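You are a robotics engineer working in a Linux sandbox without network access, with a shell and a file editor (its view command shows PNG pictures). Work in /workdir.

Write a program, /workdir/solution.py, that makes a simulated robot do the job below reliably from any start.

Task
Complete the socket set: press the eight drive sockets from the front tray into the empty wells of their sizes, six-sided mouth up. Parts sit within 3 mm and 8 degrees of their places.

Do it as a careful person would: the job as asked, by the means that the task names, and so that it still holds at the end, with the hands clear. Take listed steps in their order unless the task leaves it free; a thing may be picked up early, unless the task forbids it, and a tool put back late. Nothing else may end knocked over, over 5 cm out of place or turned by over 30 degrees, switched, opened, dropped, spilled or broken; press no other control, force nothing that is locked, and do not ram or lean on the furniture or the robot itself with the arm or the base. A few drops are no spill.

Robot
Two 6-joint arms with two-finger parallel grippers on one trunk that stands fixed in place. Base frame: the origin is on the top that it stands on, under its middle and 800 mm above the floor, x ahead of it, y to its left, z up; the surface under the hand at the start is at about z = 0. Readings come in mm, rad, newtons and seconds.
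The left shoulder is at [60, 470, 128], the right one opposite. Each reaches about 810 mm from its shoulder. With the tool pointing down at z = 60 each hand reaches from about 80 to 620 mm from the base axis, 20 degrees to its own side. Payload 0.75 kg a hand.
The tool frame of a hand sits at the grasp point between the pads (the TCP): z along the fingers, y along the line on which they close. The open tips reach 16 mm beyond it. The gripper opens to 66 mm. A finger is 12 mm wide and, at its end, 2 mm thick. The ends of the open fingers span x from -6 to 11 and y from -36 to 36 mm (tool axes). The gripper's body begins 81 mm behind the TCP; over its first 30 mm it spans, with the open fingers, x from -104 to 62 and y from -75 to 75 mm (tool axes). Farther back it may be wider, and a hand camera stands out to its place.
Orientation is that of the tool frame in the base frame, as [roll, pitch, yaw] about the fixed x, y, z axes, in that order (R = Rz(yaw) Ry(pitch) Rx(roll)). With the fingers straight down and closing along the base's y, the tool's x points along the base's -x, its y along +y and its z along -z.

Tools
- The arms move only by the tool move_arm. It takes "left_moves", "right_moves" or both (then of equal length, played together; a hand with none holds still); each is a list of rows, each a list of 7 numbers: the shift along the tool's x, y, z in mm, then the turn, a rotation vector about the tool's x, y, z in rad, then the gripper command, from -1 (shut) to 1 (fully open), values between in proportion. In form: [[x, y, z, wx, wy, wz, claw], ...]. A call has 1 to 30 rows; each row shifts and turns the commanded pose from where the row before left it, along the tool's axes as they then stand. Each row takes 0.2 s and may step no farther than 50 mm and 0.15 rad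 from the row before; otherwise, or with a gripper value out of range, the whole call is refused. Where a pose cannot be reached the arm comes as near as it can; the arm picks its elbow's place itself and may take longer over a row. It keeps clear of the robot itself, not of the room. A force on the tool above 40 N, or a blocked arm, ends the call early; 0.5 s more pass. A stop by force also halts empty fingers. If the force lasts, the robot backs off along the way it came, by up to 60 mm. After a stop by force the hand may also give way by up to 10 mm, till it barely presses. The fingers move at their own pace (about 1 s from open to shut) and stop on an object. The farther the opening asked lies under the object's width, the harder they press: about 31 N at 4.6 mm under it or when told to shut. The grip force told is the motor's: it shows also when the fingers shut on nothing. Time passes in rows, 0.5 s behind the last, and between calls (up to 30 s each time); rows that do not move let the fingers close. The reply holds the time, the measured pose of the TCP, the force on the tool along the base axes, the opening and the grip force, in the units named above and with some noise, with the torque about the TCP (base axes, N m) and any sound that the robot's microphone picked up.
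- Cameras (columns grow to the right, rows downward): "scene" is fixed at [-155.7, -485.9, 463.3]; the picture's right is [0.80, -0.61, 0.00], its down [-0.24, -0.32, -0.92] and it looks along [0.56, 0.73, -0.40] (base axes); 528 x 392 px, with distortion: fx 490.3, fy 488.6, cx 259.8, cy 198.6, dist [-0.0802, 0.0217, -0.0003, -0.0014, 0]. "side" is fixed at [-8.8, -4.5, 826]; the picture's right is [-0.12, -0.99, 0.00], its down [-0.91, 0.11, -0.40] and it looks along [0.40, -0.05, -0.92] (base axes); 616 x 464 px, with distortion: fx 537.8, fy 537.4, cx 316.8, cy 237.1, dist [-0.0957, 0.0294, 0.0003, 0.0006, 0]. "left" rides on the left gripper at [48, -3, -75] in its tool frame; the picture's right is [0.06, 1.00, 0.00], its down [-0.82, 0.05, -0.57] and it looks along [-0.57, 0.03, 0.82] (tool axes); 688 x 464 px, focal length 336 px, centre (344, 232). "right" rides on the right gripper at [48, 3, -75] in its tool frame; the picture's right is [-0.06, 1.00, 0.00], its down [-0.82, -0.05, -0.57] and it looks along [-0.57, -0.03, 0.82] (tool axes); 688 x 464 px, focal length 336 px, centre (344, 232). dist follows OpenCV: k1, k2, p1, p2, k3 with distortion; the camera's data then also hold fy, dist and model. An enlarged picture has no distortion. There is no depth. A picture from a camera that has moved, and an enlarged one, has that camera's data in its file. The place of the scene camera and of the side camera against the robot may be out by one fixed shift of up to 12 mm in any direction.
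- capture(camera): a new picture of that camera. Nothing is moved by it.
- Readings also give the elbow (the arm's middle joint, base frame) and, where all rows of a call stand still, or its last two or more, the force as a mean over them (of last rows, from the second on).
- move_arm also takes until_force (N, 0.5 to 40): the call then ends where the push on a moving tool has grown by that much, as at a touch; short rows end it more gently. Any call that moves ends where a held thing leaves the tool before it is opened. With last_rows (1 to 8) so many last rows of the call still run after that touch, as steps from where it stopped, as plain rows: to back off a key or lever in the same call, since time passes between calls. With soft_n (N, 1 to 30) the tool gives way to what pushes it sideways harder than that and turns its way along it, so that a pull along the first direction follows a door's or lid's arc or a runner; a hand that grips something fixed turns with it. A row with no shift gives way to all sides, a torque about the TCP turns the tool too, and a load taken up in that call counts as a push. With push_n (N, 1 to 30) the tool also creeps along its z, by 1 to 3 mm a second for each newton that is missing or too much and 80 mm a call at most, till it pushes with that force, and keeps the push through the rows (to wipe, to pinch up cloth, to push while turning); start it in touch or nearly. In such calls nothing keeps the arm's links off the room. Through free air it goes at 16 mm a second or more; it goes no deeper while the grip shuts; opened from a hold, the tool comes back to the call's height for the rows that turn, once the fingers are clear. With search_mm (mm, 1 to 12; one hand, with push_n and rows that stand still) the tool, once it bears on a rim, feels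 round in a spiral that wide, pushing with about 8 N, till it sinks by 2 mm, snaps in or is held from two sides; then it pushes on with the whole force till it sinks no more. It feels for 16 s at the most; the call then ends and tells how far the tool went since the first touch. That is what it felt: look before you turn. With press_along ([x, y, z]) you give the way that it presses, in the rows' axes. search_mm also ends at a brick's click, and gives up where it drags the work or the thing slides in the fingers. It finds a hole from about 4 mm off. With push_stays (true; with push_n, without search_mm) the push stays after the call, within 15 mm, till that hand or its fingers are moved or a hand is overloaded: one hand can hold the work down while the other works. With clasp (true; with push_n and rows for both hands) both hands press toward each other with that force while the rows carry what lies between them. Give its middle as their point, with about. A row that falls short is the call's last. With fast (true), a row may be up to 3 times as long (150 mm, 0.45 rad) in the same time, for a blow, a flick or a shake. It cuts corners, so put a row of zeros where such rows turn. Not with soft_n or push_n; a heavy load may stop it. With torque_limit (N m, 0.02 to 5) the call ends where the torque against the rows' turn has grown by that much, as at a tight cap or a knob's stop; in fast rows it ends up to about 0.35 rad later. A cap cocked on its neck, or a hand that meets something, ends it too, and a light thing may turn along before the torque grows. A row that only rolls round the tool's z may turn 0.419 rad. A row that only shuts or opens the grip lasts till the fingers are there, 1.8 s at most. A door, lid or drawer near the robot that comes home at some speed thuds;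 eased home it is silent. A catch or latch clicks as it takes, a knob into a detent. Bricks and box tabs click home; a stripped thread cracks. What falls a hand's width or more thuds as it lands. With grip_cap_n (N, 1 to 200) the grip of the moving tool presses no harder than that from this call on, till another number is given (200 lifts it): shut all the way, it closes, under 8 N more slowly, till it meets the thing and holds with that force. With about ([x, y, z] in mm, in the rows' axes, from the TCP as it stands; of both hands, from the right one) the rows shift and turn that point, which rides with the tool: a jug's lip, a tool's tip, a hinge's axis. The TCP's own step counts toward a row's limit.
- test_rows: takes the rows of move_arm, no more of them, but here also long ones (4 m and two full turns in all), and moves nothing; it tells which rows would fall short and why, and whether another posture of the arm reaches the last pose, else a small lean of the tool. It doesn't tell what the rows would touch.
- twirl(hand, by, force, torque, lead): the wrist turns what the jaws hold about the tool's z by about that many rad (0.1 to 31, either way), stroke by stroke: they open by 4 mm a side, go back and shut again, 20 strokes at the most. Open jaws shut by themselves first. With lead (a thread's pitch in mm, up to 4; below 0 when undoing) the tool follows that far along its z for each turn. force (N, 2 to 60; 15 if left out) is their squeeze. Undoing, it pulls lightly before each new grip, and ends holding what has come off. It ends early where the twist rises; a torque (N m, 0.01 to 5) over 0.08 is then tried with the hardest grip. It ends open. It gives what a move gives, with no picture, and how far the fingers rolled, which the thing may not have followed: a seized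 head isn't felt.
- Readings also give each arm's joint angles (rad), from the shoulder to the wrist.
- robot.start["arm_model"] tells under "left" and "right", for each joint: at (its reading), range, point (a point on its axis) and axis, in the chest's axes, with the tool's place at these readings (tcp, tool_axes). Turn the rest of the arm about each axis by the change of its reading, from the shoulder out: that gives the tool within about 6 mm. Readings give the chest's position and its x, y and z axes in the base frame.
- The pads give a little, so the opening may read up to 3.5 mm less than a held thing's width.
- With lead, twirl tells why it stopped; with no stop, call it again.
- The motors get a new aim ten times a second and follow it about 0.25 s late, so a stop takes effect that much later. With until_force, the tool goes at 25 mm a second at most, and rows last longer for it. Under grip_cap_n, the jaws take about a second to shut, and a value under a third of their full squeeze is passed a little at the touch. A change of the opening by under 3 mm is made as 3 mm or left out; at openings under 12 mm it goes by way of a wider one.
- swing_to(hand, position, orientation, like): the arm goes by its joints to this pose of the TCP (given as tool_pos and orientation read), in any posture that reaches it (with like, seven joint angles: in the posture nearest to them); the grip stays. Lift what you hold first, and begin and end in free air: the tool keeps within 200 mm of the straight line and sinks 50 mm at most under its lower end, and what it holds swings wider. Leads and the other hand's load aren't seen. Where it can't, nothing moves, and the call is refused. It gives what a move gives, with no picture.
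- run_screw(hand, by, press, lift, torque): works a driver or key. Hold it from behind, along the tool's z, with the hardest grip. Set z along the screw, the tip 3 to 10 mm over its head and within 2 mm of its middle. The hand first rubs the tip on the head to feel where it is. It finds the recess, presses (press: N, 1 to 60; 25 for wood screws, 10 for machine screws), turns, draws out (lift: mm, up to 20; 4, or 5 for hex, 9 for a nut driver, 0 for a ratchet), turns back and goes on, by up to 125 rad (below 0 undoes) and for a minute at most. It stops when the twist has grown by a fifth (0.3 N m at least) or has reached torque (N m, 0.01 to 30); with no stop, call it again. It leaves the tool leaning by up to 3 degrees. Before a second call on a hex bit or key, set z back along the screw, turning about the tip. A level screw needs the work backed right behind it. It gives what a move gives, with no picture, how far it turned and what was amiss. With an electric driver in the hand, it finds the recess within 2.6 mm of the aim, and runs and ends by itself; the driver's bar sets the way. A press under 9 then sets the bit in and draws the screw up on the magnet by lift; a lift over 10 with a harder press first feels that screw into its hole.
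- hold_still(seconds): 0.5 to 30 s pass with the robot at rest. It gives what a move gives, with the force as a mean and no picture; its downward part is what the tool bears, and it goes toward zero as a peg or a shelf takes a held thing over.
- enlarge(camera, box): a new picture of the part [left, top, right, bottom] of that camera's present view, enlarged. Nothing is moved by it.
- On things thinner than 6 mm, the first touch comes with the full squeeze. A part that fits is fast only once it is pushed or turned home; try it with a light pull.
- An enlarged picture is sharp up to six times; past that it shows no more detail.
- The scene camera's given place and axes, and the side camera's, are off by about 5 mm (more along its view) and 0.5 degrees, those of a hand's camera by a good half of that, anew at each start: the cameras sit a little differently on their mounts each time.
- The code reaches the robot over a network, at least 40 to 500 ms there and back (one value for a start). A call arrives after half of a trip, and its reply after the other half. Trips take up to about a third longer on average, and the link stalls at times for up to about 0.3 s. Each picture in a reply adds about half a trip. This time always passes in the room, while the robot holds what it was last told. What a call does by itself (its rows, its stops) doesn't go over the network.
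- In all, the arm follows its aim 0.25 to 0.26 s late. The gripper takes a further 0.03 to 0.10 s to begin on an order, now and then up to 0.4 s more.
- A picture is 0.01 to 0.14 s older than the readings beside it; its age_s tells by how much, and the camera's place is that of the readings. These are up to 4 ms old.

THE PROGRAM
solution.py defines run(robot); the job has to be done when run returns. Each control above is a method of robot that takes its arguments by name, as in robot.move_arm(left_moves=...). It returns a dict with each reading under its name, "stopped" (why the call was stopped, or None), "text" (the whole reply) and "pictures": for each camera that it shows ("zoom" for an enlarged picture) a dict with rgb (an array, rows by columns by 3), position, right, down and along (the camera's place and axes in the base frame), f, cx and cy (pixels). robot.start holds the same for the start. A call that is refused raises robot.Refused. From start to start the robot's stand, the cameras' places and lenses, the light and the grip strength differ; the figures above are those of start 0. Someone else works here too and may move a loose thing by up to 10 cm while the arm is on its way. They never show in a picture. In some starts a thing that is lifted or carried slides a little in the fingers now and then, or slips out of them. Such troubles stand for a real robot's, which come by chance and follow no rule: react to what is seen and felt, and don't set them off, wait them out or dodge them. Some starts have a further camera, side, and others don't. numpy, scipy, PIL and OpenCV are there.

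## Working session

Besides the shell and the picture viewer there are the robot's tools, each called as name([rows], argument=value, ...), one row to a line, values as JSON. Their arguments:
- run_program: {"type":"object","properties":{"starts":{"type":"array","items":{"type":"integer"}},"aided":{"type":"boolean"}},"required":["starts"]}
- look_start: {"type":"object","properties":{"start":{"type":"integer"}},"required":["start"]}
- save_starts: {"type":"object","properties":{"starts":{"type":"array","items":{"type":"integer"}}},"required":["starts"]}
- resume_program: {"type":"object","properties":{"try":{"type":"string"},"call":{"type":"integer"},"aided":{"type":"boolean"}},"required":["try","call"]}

Start 0 reads:
clock: 0.0
left_tool_pos: [330.0, 123.8, 214.9]
left_orientation: [3.124, -0.014, 3.135]
left_wrist_force: [0.3, 0.6, -1.2]
left_moment: [0.01, 0.04, 0.01]
left_grip_width: 66.0
left_finger_force: 0.0
left_joint angles: [0.908, 0.295, 0.0, 1.222, 0.002, 1.649, 0.901]
left_elbow: [149.0, 356.0, 398.0]
right_tool_pos: [325.9, -131.7, 215.4]
right_orientation: [-3.126, -0.014, -3.137]
right_wrist_force: [0.1, -0.7, -0.4]
right_moment: [-0.02, 0.02, -0.01]
right_grip_width: 66.0
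right_finger_force: 0.0
right_joint angles: [0.904, 0.262, 0.0, 1.267, 0.002, 1.635, 0.897]
right_elbow: [143.1, -363.9, 401.8]
chest position: [0.0, -0.1, 128.1]
chest axes: [[1.0, -0.0002, 0.0], [0.0002, 1.0, 0.0], [0.0, 0.0, 1.0]]
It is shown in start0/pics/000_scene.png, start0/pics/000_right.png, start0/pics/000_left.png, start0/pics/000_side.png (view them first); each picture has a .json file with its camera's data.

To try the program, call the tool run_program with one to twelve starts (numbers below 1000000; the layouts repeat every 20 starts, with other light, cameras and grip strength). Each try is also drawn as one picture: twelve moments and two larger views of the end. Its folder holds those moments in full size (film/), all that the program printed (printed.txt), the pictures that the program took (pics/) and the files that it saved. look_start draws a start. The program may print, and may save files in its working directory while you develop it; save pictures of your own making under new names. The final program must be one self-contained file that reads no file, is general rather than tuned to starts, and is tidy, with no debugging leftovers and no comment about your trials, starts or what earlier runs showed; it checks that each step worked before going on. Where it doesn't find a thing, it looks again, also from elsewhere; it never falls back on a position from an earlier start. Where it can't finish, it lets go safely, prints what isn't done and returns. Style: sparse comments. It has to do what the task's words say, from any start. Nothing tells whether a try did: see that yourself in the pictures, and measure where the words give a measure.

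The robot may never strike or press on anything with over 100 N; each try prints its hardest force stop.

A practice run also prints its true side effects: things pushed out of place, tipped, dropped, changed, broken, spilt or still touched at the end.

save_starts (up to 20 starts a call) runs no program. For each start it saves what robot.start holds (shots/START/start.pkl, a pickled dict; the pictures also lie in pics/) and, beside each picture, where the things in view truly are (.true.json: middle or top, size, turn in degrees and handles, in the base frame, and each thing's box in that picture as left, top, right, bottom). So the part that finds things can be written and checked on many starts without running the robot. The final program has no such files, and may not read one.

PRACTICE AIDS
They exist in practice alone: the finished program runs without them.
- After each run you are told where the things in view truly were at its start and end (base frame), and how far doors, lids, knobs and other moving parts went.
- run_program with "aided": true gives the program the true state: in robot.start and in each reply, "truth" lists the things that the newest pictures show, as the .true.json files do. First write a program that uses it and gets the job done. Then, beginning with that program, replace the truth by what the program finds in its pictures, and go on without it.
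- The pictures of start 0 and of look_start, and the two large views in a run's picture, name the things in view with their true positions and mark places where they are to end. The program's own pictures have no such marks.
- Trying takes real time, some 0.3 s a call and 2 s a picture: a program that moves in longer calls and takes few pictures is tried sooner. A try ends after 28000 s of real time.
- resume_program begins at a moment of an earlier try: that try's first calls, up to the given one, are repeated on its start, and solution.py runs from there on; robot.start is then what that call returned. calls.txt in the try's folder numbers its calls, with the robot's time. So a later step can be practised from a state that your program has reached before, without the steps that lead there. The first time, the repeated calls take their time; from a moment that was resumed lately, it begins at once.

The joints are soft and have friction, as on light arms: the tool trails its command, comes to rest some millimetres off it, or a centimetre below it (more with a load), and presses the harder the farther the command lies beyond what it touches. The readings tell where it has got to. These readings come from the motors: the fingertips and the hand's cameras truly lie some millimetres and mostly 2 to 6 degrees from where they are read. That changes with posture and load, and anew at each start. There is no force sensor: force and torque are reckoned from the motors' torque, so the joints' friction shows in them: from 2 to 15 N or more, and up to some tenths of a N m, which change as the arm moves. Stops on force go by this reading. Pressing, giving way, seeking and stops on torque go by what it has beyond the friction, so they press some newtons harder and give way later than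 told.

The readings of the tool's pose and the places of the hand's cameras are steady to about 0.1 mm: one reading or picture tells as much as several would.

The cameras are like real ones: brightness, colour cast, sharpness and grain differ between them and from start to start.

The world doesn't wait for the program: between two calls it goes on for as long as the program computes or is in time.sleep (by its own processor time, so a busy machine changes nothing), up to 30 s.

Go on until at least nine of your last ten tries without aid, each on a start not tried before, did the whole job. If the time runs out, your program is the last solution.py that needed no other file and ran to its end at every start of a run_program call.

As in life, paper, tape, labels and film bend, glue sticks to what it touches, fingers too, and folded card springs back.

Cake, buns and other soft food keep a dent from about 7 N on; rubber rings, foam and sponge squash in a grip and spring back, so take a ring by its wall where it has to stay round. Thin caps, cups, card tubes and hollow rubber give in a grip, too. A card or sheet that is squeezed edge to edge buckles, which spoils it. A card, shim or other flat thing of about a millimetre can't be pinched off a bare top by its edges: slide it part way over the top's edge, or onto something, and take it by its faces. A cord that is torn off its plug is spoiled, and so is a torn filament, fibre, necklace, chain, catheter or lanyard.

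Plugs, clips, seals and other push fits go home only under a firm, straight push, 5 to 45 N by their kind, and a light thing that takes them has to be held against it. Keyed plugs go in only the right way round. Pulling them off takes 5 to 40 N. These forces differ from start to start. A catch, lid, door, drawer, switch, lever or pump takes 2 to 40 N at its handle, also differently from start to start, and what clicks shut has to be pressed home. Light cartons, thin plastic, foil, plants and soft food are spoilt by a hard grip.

```bash
cd /workdir; ls -laR . | head -50; cat start0/pics/*.json; nproc; free -g; python3 -c "import cv2, scipy, numpy; print(cv2.__version__, scipy.__version__, numpy.__version__)"
```

```text
.:
total 16
drwxr-xr-x  4 agent agent 4096 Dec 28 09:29 .
drwxr-xr-x 22 root  root  4096 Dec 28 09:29 ..
drwxr-xr-x  2 agent agent 4096 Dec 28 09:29 pics
drwxr-xr-x  3 agent agent 4096 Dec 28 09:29 start0

./pics:
total 8
drwxr-xr-x 2 agent agent 4096 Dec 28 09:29 .
drwxr-xr-x 4 agent agent 4096 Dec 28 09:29 ..

./start0:
total 12
drwxr-xr-x 3 agent agent 4096 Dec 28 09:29 .
drwxr-xr-x 4 agent agent 4096 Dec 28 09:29 ..
drwxr-xr-x 2 agent agent 4096 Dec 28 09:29 pics

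./start0/pics:
total 1748
drwxr-xr-x 2 agent agent   4096 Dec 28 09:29 .
drwxr-xr-x 3 agent agent   4096 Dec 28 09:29 ..
-rw-r--r-- 1 agent agent    195 Jan  1  1970 000_left.json
-rw-r--r-- 1 agent agent 490825 Jan  1  1970 000_left.png
-rw-r--r-- 1 agent agent    198 Jan  1  1970 000_right.json
-rw-r--r-- 1 agent agent 450154 Jan  1  1970 000_right.png
-rw-r--r-- 1 agent agent    276 Jan  1  1970 000_scene.json
-rw-r--r-- 1 agent agent 347339 Jan  1  1970 000_scene.png
-rw-r--r-- 1 agent agent    271 Jan  1  1970 000_side.json
-rw-r--r-- 1 agent agent 474155 Jan  1  1970 000_side.png
{"position": [282.4, 120.4, 290.0], "right": [-0.0521, 0.9984, 0.0201], "down": [0.8252, 0.0318, 0.5639], "along": [0.5624, 0.0459, -0.8256], "f": 336.1, "cx": 344.0, "cy": 232.0, "age_s": 0.048}{"position": [278.5, -128.9, 291.5], "right": [0.0546, 0.9984, -0.0156], "down": [0.8249, -0.0362, 0.5641], "along": [0.5627, -0.0437, -0.8255], "f": 336.1, "cx": 344.0, "cy": 232.0, "age_s": 0.028}{"position": [-155.7, -485.9, 463.3], "right": [0.7952, -0.6063, 0.0], "down": [-0.2426, -0.3182, -0.9165], "along": [0.5557, 0.7288, -0.4001], "f": 490.3, "cx": 259.8, "cy": 198.6, "fy": 488.6, "dist": [-0.0802, 0.0217, -0.0003, -0.0014, 0], "model": "radial", "age_s": 0.05}{"position": [-8.8, -4.5, 826.0], "right": [-0.1169, -0.9931, 0.0], "down": [-0.9111, 0.1072, -0.398], "along": [0.3953, -0.0465, -0.9174], "f": 537.8, "cx": 316.8, "cy": 237.1, "fy": 537.4, "dist": [-0.0957, 0.0294, 0.0003, 0.0006, 0], "model": "radial", "age_s": 0.028}2
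               total        used        free      shared  buff/cache   available
Mem:               3           0           3           0           0           3
Swap:              0           0           0
4.12.0 1.16.1 2.3.5
```

View /workdir/start0/pics/000_scene.png

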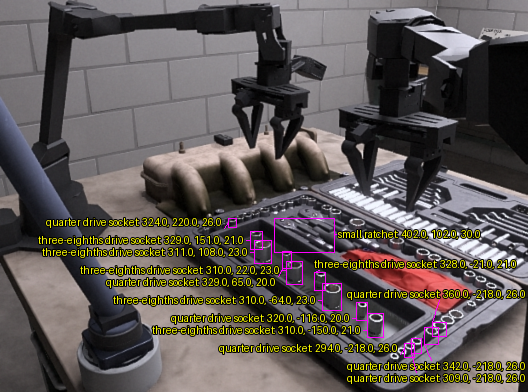

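View /workdir/start0/pics/000_side.png

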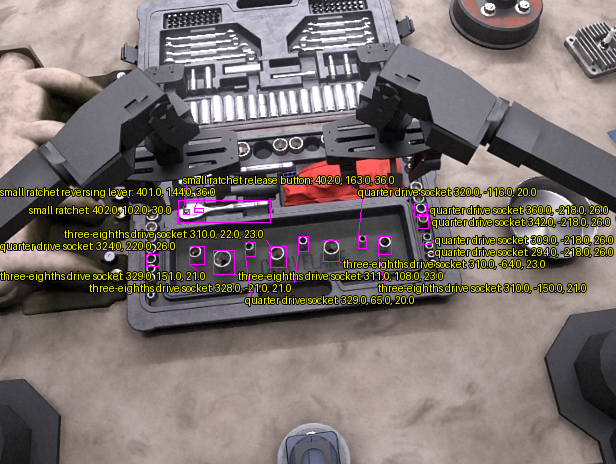

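View /workdir/start0/pics/000_left.png

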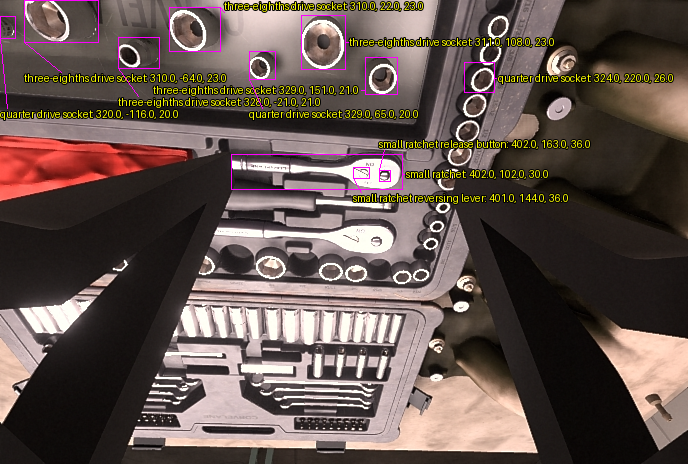

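View /workdir/start0/pics/000_right.png

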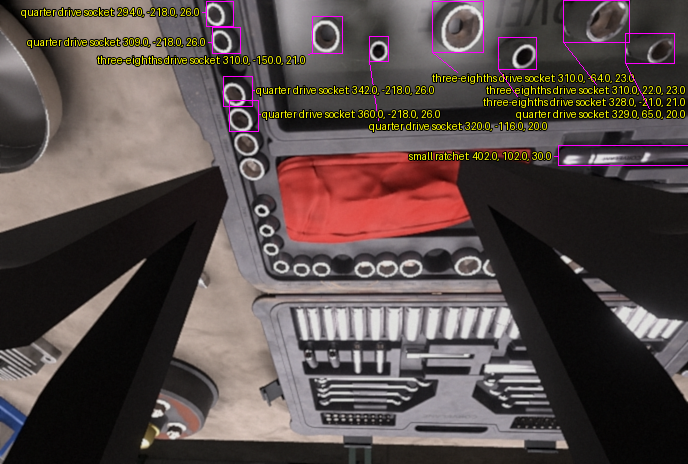

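save_starts(starts=[0,1,2,3,4,5,6,7,8,9,10,11,12,13,14,15,16,17,18,19])

```text
shots/0: start.pkl, pics/000_scene.true.json, pics/000_right.true.json, pics/000_left.true.json, pics/000_side.true.json
shots/1: start.pkl, pics/000_scene.true.json, pics/000_right.true.json, pics/000_left.true.json, pics/000_side.true.json
shots/2: start.pkl, pics/000_scene.true.json, pics/000_right.true.json, pics/000_left.true.json, pics/000_side.true.json
shots/3: start.pkl, pics/000_scene.true.json, pics/000_right.true.json, pics/000_left.true.json, pics/000_side.true.json
shots/4: start.pkl, pics/000_scene.true.json, pics/000_right.true.json, pics/000_left.true.json, pics/000_side.true.json
shots/5: start.pkl, pics/000_scene.true.json, pics/000_right.true.json, pics/000_left.true.json, pics/000_side.true.json
shots/6: start.pkl, pics/000_scene.true.json, pics/000_right.true.json, pics/000_left.true.json, pics/000_side.true.json
shots/7: start.pkl, pics/000_scene.true.json, pics/000_right.true.json, pics/000_left.true.json, pics/000_side.true.json
shots/8: start.pkl, pics/000_scene.true.json, pics/000_right.true.json, pics/000_left.true.json, pics/000_side.true.json
shots/9: start.pkl, pics/000_scene.true.json, pics/000_right.true.json, pics/000_left.true.json, pics/000_side.true.json
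shots/10: start.pkl, pics/000_scene.true.json, pics/000_right.true.json, pics/000_left.true.json, pics/000_side.true.json
shots/11: start.pkl, pics/000_scene.true.json, pics/000_right.true.json, pics/000_left.true.json, pics/000_side.true.json
shots/12: start.pkl, pics/000_scene.true.json, pics/000_right.true.json, pics/000_left.true.json, pics/000_side.true.json
shots/13: start.pkl, pics/000_scene.true.json, pics/000_right.true.json, pics/000_left.true.json, pics/000_side.true.json
shots/14: start.pkl, pics/000_scene.true.json, pics/000_right.true.json, pics/000_left.true.json, pics/000_side.true.json
shots/15: start.pkl, pics/000_scene.true.json, pics/000_right.true.json, pics/000_left.true.json, pics/000_side.true.json
shots/16: start.pkl, pics/000_scene.true.json, pics/000_right.true.json, pics/000_left.true.json, pics/000_side.true.json
shots/17: start.pkl, pics/000_scene.true.json, pics/000_right.true.json, pics/000_left.true.json, pics/000_side.true.json
shots/18: start.pkl, pics/000_scene.true.json, pics/000_right.true.json, pics/000_left.true.json, pics/000_side.true.json
shots/19: start.pkl, pics/000_scene.true.json, pics/000_right.true.json, pics/000_left.true.json, pics/000_side.true.json
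```

look_start(start=1)

```text
clock: 0.0
left_tool_pos: [275.4, 86.4, 273.5]
left_orientation: [3.122, -0.011, 3.135]
left_wrist_force: [-0.2, 0.1, -0.2]
left_moment: [0.02, -0.01, -0.01]
left_grip_width: 66.0
left_finger_force: 0.2
left_joint angles: [1.059, 0.339, 0.0, 0.956, 0.002, 1.869, 1.051]
left_elbow: [136.1, 334.0, 390.8]
right_tool_pos: [386.8, -267.2, 215.8]
right_orientation: [-3.131, -0.017, -3.138]
right_wrist_force: [-0.3, -0.3, -0.3]
right_moment: [0.03, -0.01, -0.01]
right_grip_width: 66.0
right_finger_force: 0.0
right_joint angles: [0.555, 0.099, 0.0, 1.489, 0.0, 1.576, 0.552]
right_elbow: [136.1, -422.8, 421.0]
chest position: [-0.1, -0.2, 127.9]
chest axes: [[1.0, -0.0002, 0.0], [0.0002, 1.0, 0.0], [0.0, 0.0, 1.0]]
pictures: runs/002_start1/pics/000_scene.png, runs/002_start1/pics/000_right.png, runs/002_start1/pics/000_left.png, runs/002_start1/pics/000_side.png
```

```bash
cd /workdir; ls -R shots/0 runs; python3 -c "
import json
for c in ['side','left','right','scene']:
    d=json.load(open(f'shots/0/pics/000_{c}.true.json'))
    print(c)
    if isinstance(d,list):
        for x in d: print(x)
    else: print(d)
import pickle
s=pickle.load(open('shots/0/start.pkl','rb'))
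for k,v in s.items():
    if k=='pictures': print(k, {a:list(b.keys()) for a,b in v.items()})
    else: print(k,v)
"
```

```text
runs:
002_start1

runs/002_start1:
pics

runs/002_start1/pics:
000_left.json
000_left.png
000_right.json
000_right.png
000_scene.json
000_scene.png
000_side.json
000_side.png

shots/0:
pics
start.pkl

shots/0/pics:
000_left.json
000_left.png
000_left.true.json
000_right.json
000_right.png
000_right.true.json
000_scene.json
000_scene.png
000_scene.true.json
000_side.json
000_side.png
000_side.true.json
side
{'time_s': 0.0, 'things': [{'name': 'three-eighths drive socket', 'centre': [311.0, 108.0, 23.0], 'size': [30.0, 30.0, 30.0], 'yaw': -90.0, 'tilt': 0, 'foot_top_z': [8.0, 38.0], 'box': [213, 250, 234, 274]}, {'name': 'three-eighths drive socket', 'centre': [310.0, -64.0, 23.0], 'size': [27.0, 27.0, 30.0], 'yaw': -90.0, 'tilt': 0, 'foot_top_z': [8.0, 38.0], 'box': [323, 240, 339, 261]}, {'name': 'three-eighths drive socket', 'centre': [310.0, 22.0, 23.0], 'size': [24.0, 24.0, 30.0], 'yaw': 83.0, 'tilt': 0, 'foot_top_z': [8.0, 38.0], 'box': [270, 246, 286, 267]}, {'name': 'three-eighths drive socket', 'centre': [329.0, 151.0, 21.0], 'size': [21.0, 21.0, 27.0], 'yaw': 83.0, 'tilt': 0, 'foot_top_z': [8.0, 35.0], 'box': [189, 246, 204, 264]}, {'name': 'three-eighths drive socket', 'centre': [310.0, -150.0, 21.0], 'size': [19.0, 19.0, 27.0], 'yaw': 78.0, 'tilt': 0, 'foot_top_z': [8.0, 35.0], 'box': [378, 236, 391, 254]}, {'name': 'three-eighths drive socket', 'centre': [328.0, -21.0, 21.0], 'size': [17.0, 17.0, 27.0], 'yaw': 87.0, 'tilt': 0, 'foot_top_z': [8.0, 35.0], 'box': [298, 236, 308, 251]}, {'name': 'quarter drive socket', 'centre': [329.0, 65.0, 20.0], 'size': [14.0, 14.0, 25.0], 'yaw': 80.0, 'tilt': 0, 'foot_top_z': [8.0, 33.0], 'box': [245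, 242, 255, 256]}, {'name': 'quarter drive socket', 'centre': [320.0, -116.0, 20.0], 'size': [12.0, 12.0, 25.0], 'yaw': -9.0, 'tilt': 0, 'foot_top_z': [8.0, 33.0], 'box': [358, 235, 366, 248]}, {'name': 'small ratchet reversing lever', 'centre': [401.0, 144.0, 36.0], 'handles': [[399.0, 140.0, 37.0]], 'moves': 'turns', 'axis': [0.0, 0.0, 1.0], 'pivot': [402.0, 146.0, 35.0], 'now': -24.0, 'shut_open': [-24.0, 24.0], 'box': [194, 208, 203, 212]}, {'name': 'small ratchet release button', 'centre': [402.0, 163.0, 36.0], 'moves': 'slides', 'axis': [0.0, 0.0, -1.0], 'now': -0.0, 'shut_open': [0.0, 2.0], 'box': [183, 209, 189, 214]}, {'name': 'small ratchet', 'centre': [402.0, 102.0, 30.0], 'size': [151.0, 28.0, 13.0], 'yaw': -90.0, 'tilt': 0, 'foot_top_z': [23.0, 36.0], 'box': [178, 200, 270, 222]}, {'name': 'quarter drive socket', 'centre': [342.0, -218.0, 26.0], 'size': [16.0, 16.0, 25.0], 'yaw': 153.0, 'tilt': 0, 'foot_top_z': [13.0, 38.0], 'box': [417, 214, 428, 228]}, {'name': 'quarter drive socket', 'centre': [309.0, -218.0, 26.0], 'size': [13.0, 13.0, 25.0], 'yaw': -12.0, 'tilt': 0, 'foot_top_z': [13.0, 38.0], 'box': [421, 233, 431, 244]}, {'name': 'quarter drive socket', 'centre': [294.0, -218.0, 26.0], 'size': [12.0, 12.0, 25.0], 'yaw': 159.0, 'tilt': 0, 'foot_top_z': [13.0, 38.0], 'box': [423, 241, 433, 253]}, {'name': 'quarter drive socket', 'centre': [360.0, -218.0, 26.0], 'size': [17.0, 17.0, 25.0], 'yaw': 87.0, 'tilt': 0, 'foot_top_z': [13.0, 38.0], 'box': [414, 203, 426, 216]}, {'name': 'quarter drive socket', 'centre': [324.0, 220.0, 26.0], 'size': [16.0, 16.0, 25.0], 'yaw': 90.0, 'tilt': 0, 'foot_top_z': [13.0, 38.0], 'box': [146, 254, 159, 266]}]}
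left
{'time_s': 0.0, 'things': [{'name': 'three-eighths drive socket', 'centre': [311.0, 108.0, 23.0], 'size': [30.0, 30.0, 30.0], 'yaw': -90.0, 'tilt': 0, 'foot_top_z': [8.0, 38.0], 'box': [301, 15, 345, 69]}, {'name': 'three-eighths drive socket', 'centre': [310.0, -64.0, 23.0], 'size': [27.0, 27.0, 30.0], 'yaw': -90.0, 'tilt': 0, 'foot_top_z': [8.0, 38.0], 'box': [24, 0, 98, 42]}, {'name': 'three-eighths drive socket', 'centre': [310.0, 22.0, 23.0], 'size': [24.0, 24.0, 30.0], 'yaw': 83.0, 'tilt': 0, 'foot_top_z': [8.0, 38.0], 'box': [169, 7, 220, 51]}, {'name': 'three-eighths drive socket', 'centre': [329.0, 151.0, 21.0], 'size': [21.0, 21.0, 27.0], 'yaw': 83.0, 'tilt': 0, 'foot_top_z': [8.0, 35.0], 'box': [365, 57, 397, 94]}, {'name': 'three-eighths drive socket', 'centre': [310.0, -150.0, 21.0], 'size': [19.0, 19.0, 27.0], 'yaw': 78.0, 'tilt': 0, 'foot_top_z': [8.0, 35.0]}, {'name': 'three-eighths drive socket', 'centre': [328.0, -21.0, 21.0], 'size': [17.0, 17.0, 27.0], 'yaw': 87.0, 'tilt': 0, 'foot_top_z': [8.0, 35.0], 'box': [118, 37, 159, 68]}, {'name': 'quarter drive socket', 'centre': [329.0, 65.0, 20.0], 'size': [14.0, 14.0, 25.0], 'yaw': 80.0, 'tilt': 0, 'foot_top_z': [8.0, 33.0], 'box': [249, 51, 275, 79]}, {'name': 'quarter drive socket', 'centre': [320.0, -116.0, 20.0], 'size': [12.0, 12.0, 25.0], 'yaw': -9.0, 'tilt': 0, 'foot_top_z': [8.0, 33.0], 'box': [0, 16, 15, 38]}, {'name': 'small ratchet reversing lever', 'centre': [401.0, 144.0, 36.0], 'handles': [[399.0, 140.0, 37.0]], 'moves': 'turns', 'axis': [0.0, 0.0, 1.0], 'pivot': [402.0, 146.0, 35.0], 'now': -24.0, 'shut_open': [-24.0, 24.0], 'box': [353, 167, 369, 178]}, {'name': 'small ratchet release button', 'centre': [402.0, 163.0, 36.0], 'moves': 'slides', 'axis': [0.0, 0.0, -1.0], 'now': -0.0, 'shut_open':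 [0.0, 2.0], 'box': [379, 170, 390, 181]}, {'name': 'small ratchet', 'centre': [402.0, 102.0, 30.0], 'size': [151.0, 28.0, 13.0], 'yaw': -90.0, 'tilt': 0, 'foot_top_z': [23.0, 36.0], 'box': [231, 154, 402, 189]}, {'name': 'quarter drive socket', 'centre': [342.0, -218.0, 26.0], 'size': [16.0, 16.0, 25.0], 'yaw': 153.0, 'tilt': 0, 'foot_top_z': [13.0, 38.0]}, {'name': 'quarter drive socket', 'centre': [309.0, -218.0, 26.0], 'size': [13.0, 13.0, 25.0], 'yaw': -12.0, 'tilt': 0, 'foot_top_z': [13.0, 38.0]}, {'name': 'quarter drive socket', 'centre': [294.0, -218.0, 26.0], 'size': [12.0, 12.0, 25.0], 'yaw': 159.0, 'tilt': 0, 'foot_top_z': [13.0, 38.0]}, {'name': 'quarter drive socket', 'centre': [360.0, -218.0, 26.0], 'size': [17.0, 17.0, 25.0], 'yaw': 87.0, 'tilt': 0, 'foot_top_z': [13.0, 38.0]}, {'name': 'quarter drive socket', 'centre': [324.0, 220.0, 26.0], 'size': [16.0, 16.0, 25.0], 'yaw': 90.0, 'tilt': 0, 'foot_top_z': [13.0, 38.0], 'box': [464, 62, 494, 92]}]}
right
{'time_s': 0.0, 'things': [{'name': 'three-eighths drive socket', 'centre': [311.0, 108.0, 23.0], 'size': [30.0, 30.0, 30.0], 'yaw': -90.0, 'tilt': 0, 'foot_top_z': [8.0, 38.0]}, {'name': 'three-eighths drive socket', 'centre': [310.0, -64.0, 23.0], 'size': [27.0, 27.0, 30.0], 'yaw': -90.0, 'tilt': 0, 'foot_top_z': [8.0, 38.0], 'box': [432, 1, 483, 52]}, {'name': 'three-eighths drive socket', 'centre': [310.0, 22.0, 23.0], 'size': [24.0, 24.0, 30.0], 'yaw': 83.0, 'tilt': 0, 'foot_top_z': [8.0, 38.0], 'box': [563, 0, 629, 42]}, {'name': 'three-eighths drive socket', 'centre': [329.0, 151.0, 21.0], 'size': [21.0, 21.0, 27.0], 'yaw': 83.0, 'tilt': 0, 'foot_top_z': [8.0, 35.0]}, {'name': 'three-eighths drive socket', 'centre': [310.0, -150.0, 21.0], 'size': [19.0, 19.0, 27.0], 'yaw': 78.0, 'tilt': 0, 'foot_top_z':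 [8.0, 35.0], 'box': [312, 16, 342, 53]}, {'name': 'three-eighths drive socket', 'centre': [328.0, -21.0, 21.0], 'size': [17.0, 17.0, 27.0], 'yaw': 87.0, 'tilt': 0, 'foot_top_z': [8.0, 35.0], 'box': [498, 37, 536, 69]}, {'name': 'quarter drive socket', 'centre': [329.0, 65.0, 20.0], 'size': [14.0, 14.0, 25.0], 'yaw': 80.0, 'tilt': 0, 'foot_top_z': [8.0, 33.0], 'box': [625, 33, 674, 63]}, {'name': 'quarter drive socket', 'centre': [320.0, -116.0, 20.0], 'size': [12.0, 12.0, 25.0], 'yaw': -9.0, 'tilt': 0, 'foot_top_z': [8.0, 33.0], 'box': [369, 36, 388, 61]}, {'name': 'small ratchet reversing lever', 'centre': [401.0, 144.0, 36.0], 'handles': [[399.0, 140.0, 37.0]], 'moves': 'turns', 'axis': [0.0, 0.0, 1.0], 'pivot': [402.0, 146.0, 35.0], 'now': -24.0, 'shut_open': [-24.0, 24.0]}, {'name': 'small ratchet release button', 'centre': [402.0, 163.0, 36.0], 'moves': 'slides', 'axis': [0.0, 0.0, -1.0], 'now': -0.0, 'shut_open': [0.0, 2.0]}, {'name': 'small ratchet', 'centre': [402.0, 102.0, 30.0], 'size': [151.0, 28.0, 13.0], 'yaw': -90.0, 'tilt': 0, 'foot_top_z': [23.0, 36.0], 'box': [558, 145, 688, 165]}, {'name': 'quarter drive socket', 'centre': [342.0, -218.0, 26.0], 'size': [16.0, 16.0, 25.0], 'yaw': 153.0, 'tilt': 0, 'foot_top_z': [13.0, 38.0], 'box': [223, 76, 252, 106]}, {'name': 'quarter drive socket', 'centre': [309.0, -218.0, 26.0], 'size': [13.0, 13.0, 25.0], 'yaw': -12.0, 'tilt': 0, 'foot_top_z': [13.0, 38.0], 'box': [212, 27, 240, 53]}, {'name': 'quarter drive socket', 'centre': [294.0, -218.0, 26.0], 'size': [12.0, 12.0, 25.0], 'yaw': 159.0, 'tilt': 0, 'foot_top_z': [13.0, 38.0], 'box': [206, 1, 233, 26]}, {'name': 'quarter drive socket', 'centre': [360.0, -218.0, 26.0], 'size': [17.0, 17.0, 25.0], 'yaw': 87.0, 'tilt': 0, 'foot_top_z': [13.0, 38.0], 'box': [229,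 100, 258, 131]}, {'name': 'quarter drive socket', 'centre': [324.0, 220.0, 26.0], 'size': [16.0, 16.0, 25.0], 'yaw': 90.0, 'tilt': 0, 'foot_top_z': [13.0, 38.0]}]}
scene
{'time_s': 0.0, 'things': [{'name': 'three-eighths drive socket', 'centre': [311.0, 108.0, 23.0], 'size': [30.0, 30.0, 30.0], 'yaw': -90.0, 'tilt': 0, 'foot_top_z': [8.0, 38.0], 'box': [254, 240, 271, 263]}, {'name': 'three-eighths drive socket', 'centre': [310.0, -64.0, 23.0], 'size': [27.0, 27.0, 30.0], 'yaw': -90.0, 'tilt': 0, 'foot_top_z': [8.0, 38.0], 'box': [322, 283, 341, 310]}, {'name': 'three-eighths drive socket', 'centre': [310.0, 22.0, 23.0], 'size': [24.0, 24.0, 30.0], 'yaw': 83.0, 'tilt': 0, 'foot_top_z': [8.0, 38.0], 'box': [286, 261, 302, 284]}, {'name': 'three-eighths drive socket', 'centre': [329.0, 151.0, 21.0], 'size': [21.0, 21.0, 27.0], 'yaw': 83.0, 'tilt': 0, 'foot_top_z': [8.0, 35.0], 'box': [250, 231, 262, 249]}, {'name': 'three-eighths drive socket', 'centre': [310.0, -150.0, 21.0], 'size': [19.0, 19.0, 27.0], 'yaw': 78.0, 'tilt': 0, 'foot_top_z': [8.0, 35.0], 'box': [367, 313, 383, 337]}, {'name': 'three-eighths drive socket', 'centre': [328.0, -21.0, 21.0], 'size': [17.0, 17.0, 27.0], 'yaw': 87.0, 'tilt': 0, 'foot_top_z': [8.0, 35.0], 'box': [314, 272, 325, 290]}, {'name': 'quarter drive socket', 'centre': [329.0, 65.0, 20.0], 'size': [14.0, 14.0, 25.0], 'yaw': 80.0, 'tilt': 0, 'foot_top_z': [8.0, 33.0], 'box': [282, 251, 291, 268]}, {'name': 'quarter drive socket', 'centre': [320.0, -116.0, 20.0], 'size': [12.0, 12.0, 25.0], 'yaw': -9.0, 'tilt': 0, 'foot_top_z': [8.0, 33.0], 'box': [356, 302, 367, 320]}, {'name': 'small ratchet reversing lever', 'centre': [401.0, 144.0, 36.0], 'handles': [[399.0, 140.0, 37.0]], 'moves': 'turns', 'axis': [0.0, 0.0, 1.0], 'pivot': [402.0, 146.0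, 35.0], 'now': -24.0, 'shut_open': [-24.0, 24.0]}, {'name': 'small ratchet release button', 'centre': [402.0, 163.0, 36.0], 'moves': 'slides', 'axis': [0.0, 0.0, -1.0], 'now': -0.0, 'shut_open': [0.0, 2.0]}, {'name': 'small ratchet', 'centre': [402.0, 102.0, 30.0], 'size': [151.0, 28.0, 13.0], 'yaw': -90.0, 'tilt': 0, 'foot_top_z': [23.0, 36.0], 'box': [274, 218, 334, 252]}, {'name': 'quarter drive socket', 'centre': [342.0, -218.0, 26.0], 'size': [16.0, 16.0, 25.0], 'yaw': 153.0, 'tilt': 0, 'foot_top_z': [13.0, 38.0], 'box': [424, 327, 438, 344]}, {'name': 'quarter drive socket', 'centre': [309.0, -218.0, 26.0], 'size': [13.0, 13.0, 25.0], 'yaw': -12.0, 'tilt': 0, 'foot_top_z': [13.0, 38.0], 'box': [411, 338, 421, 353]}, {'name': 'quarter drive socket', 'centre': [294.0, -218.0, 26.0], 'size': [12.0, 12.0, 25.0], 'yaw': 159.0, 'tilt': 0, 'foot_top_z': [13.0, 38.0], 'box': [404, 343, 414, 357]}, {'name': 'quarter drive socket', 'centre': [360.0, -218.0, 26.0], 'size': [17.0, 17.0, 25.0], 'yaw': 87.0, 'tilt': 0, 'foot_top_z': [13.0, 38.0], 'box': [432, 322, 446, 336]}, {'name': 'quarter drive socket', 'centre': [324.0, 220.0, 26.0], 'size': [16.0, 16.0, 25.0], 'yaw': 90.0, 'tilt': 0, 'foot_top_z': [13.0, 38.0], 'box': [228, 218, 236, 227]}]}
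stopped None
text clock: 0.0
left_tool_pos: [330.0, 123.8, 214.9]
left_orientation: [3.124, -0.014, 3.135]
left_wrist_force: [0.3, 0.6, -1.2]
left_moment: [0.01, 0.04, 0.01]
left_grip_width: 66.0
left_finger_force: 0.0
left_joint angles: [0.908, 0.295, 0.0, 1.222, 0.002, 1.649, 0.901]
left_elbow: [149.0, 356.0, 398.0]
right_tool_pos: [325.9, -131.7, 215.4]
right_orientation: [-3.126, -0.014, -3.137]
right_wrist_force: [0.1, -0.7, -0.4]
right_moment: [-0.02, 0.02, -0.01]
right_grip_width: 66.0
right_finger_force: 0.0
right_joint angles: [0.904, 0.262, 0.0, 1.267, 0.002, 1.635, 0.897]
right_elbow: [143.1, -363.9, 401.8]
chest position: [0.0, -0.1, 128.1]
chest axes: [[1.0, -0.0002, 0.0], [0.0002, 1.0, 0.0], [0.0, 0.0, 1.0]]
clock 0.0
left_tool_pos [330.0, 123.8, 214.9]
left_orientation [3.124, -0.014, 3.135]
left_wrist_force [0.3, 0.6, -1.2]
left_moment [0.01, 0.04, 0.01]
left_grip_width 66.0
left_finger_force 0.0
left_joint angles [0.908, 0.295, 0.0, 1.222, 0.002, 1.649, 0.901]
left_elbow [149.0, 356.0, 398.0]
right_tool_pos [325.9, -131.7, 215.4]
right_orientation [-3.126, -0.014, -3.137]
right_wrist_force [0.1, -0.7, -0.4]
right_moment [-0.02, 0.02, -0.01]
right_grip_width 66.0
right_finger_force 0.0
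right_joint angles [0.904, 0.262, 0.0, 1.267, 0.002, 1.635, 0.897]
right_elbow [143.1, -363.9, 401.8]
chest position [0.0, -0.1, 128.1]
chest axes [[1.0, -0.0002, 0.0], [0.0002, 1.0, 0.0], [0.0, 0.0, 1.0]]
pictures {'scene': ['position', 'right', 'down', 'along', 'f', 'cx', 'cy', 'fy', 'dist', 'model', 'age_s', 'rgb'], 'right': ['position', 'right', 'down', 'along', 'f', 'cx', 'cy', 'age_s', 'rgb'], 'left': ['position', 'right', 'down', 'along', 'f', 'cx', 'cy', 'age_s', 'rgb'], 'side': ['position', 'right', 'down', 'along', 'f', 'cx', 'cy', 'fy', 'dist', 'model', 'age_s', 'rgb']}
arm_model {'left': {'at': [0.90809, 0.29409, 0.0, 1.22138, 0.00122, 1.64969, 0.90094], 'range': [[-3.05433, 3.05433], [-1.81514, 1.22173], [0.0, 0.0], [0.03491, 3.10669], [-3.05433, 3.05433], [-1.8326, 2.19911], [-3.05433, 3.05433]], 'point': [[60.0, 470.0, -48.0], [60.0, 470.0, 0.0], [60.0, 470.0, 0.0], [148.6, 356.5, 269.9], [271.4, 199.1, 280.9], [332.9, 120.4, 286.5], [331.2, 122.2, 181.8]], 'axis': [[0.0, 0.0, -1.0], [0.7884, 0.6152, 0.0], [0.0, 0.0, 0.0], [0.7884, 0.6152, 0.0], [-0.6143, 0.7872, -0.0553], [0.7884, 0.6152, -0.0012], [0.0155, -0.0178, 0.9997]], 'slides': [False, False, False, False, False, False, False], 'tcp': [329.8, 123.9, 86.8], 'tool_axes': [[-0.9999, 0.0064, 0.0148], [0.0067, 0.9998, 0.0177], [-0.0147, 0.0178, -0.9997]]}, 'right': {'at': [0.90408, 0.26128, 0.0, 1.26763, 0.0014, 1.63485, 0.8971], 'range': [[-3.05433, 3.05433], [-1.81514, 1.22173], [0.0, 0.0], [0.03491, 3.10669], [-3.05433, 3.05433], [-1.8326, 2.19911], [-3.05433, 3.05433]], 'point': [[60.0, -470.0, -48.0], [60.0, -470.0, 0.0], [60.0, -470.0, 0.0], [143.5, -363.9, 274.5], [267.0, -206.9, 282.9], [328.8, -128.3, 287.1], [327.3, -130.1, 182.3]], 'axis': [[0.0, 0.0, 1.0], [-0.7859, 0.6183, 0.0], [0.0, 0.0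, 0.0], [-0.7859, 0.6183, 0.0], [0.6178, 0.7852, 0.0419], [-0.7859, 0.6183, 0.0015], [-0.0149, -0.0165, -0.9998]], 'slides': [False, False, False, False, False, False, False], 'tcp': [325.9, -131.6, 87.4], 'tool_axes': [[-0.9999, -0.0062, 0.0142], [-0.0064, 0.9998, -0.0164], [-0.0141, -0.0165, -0.9998]]}}
```

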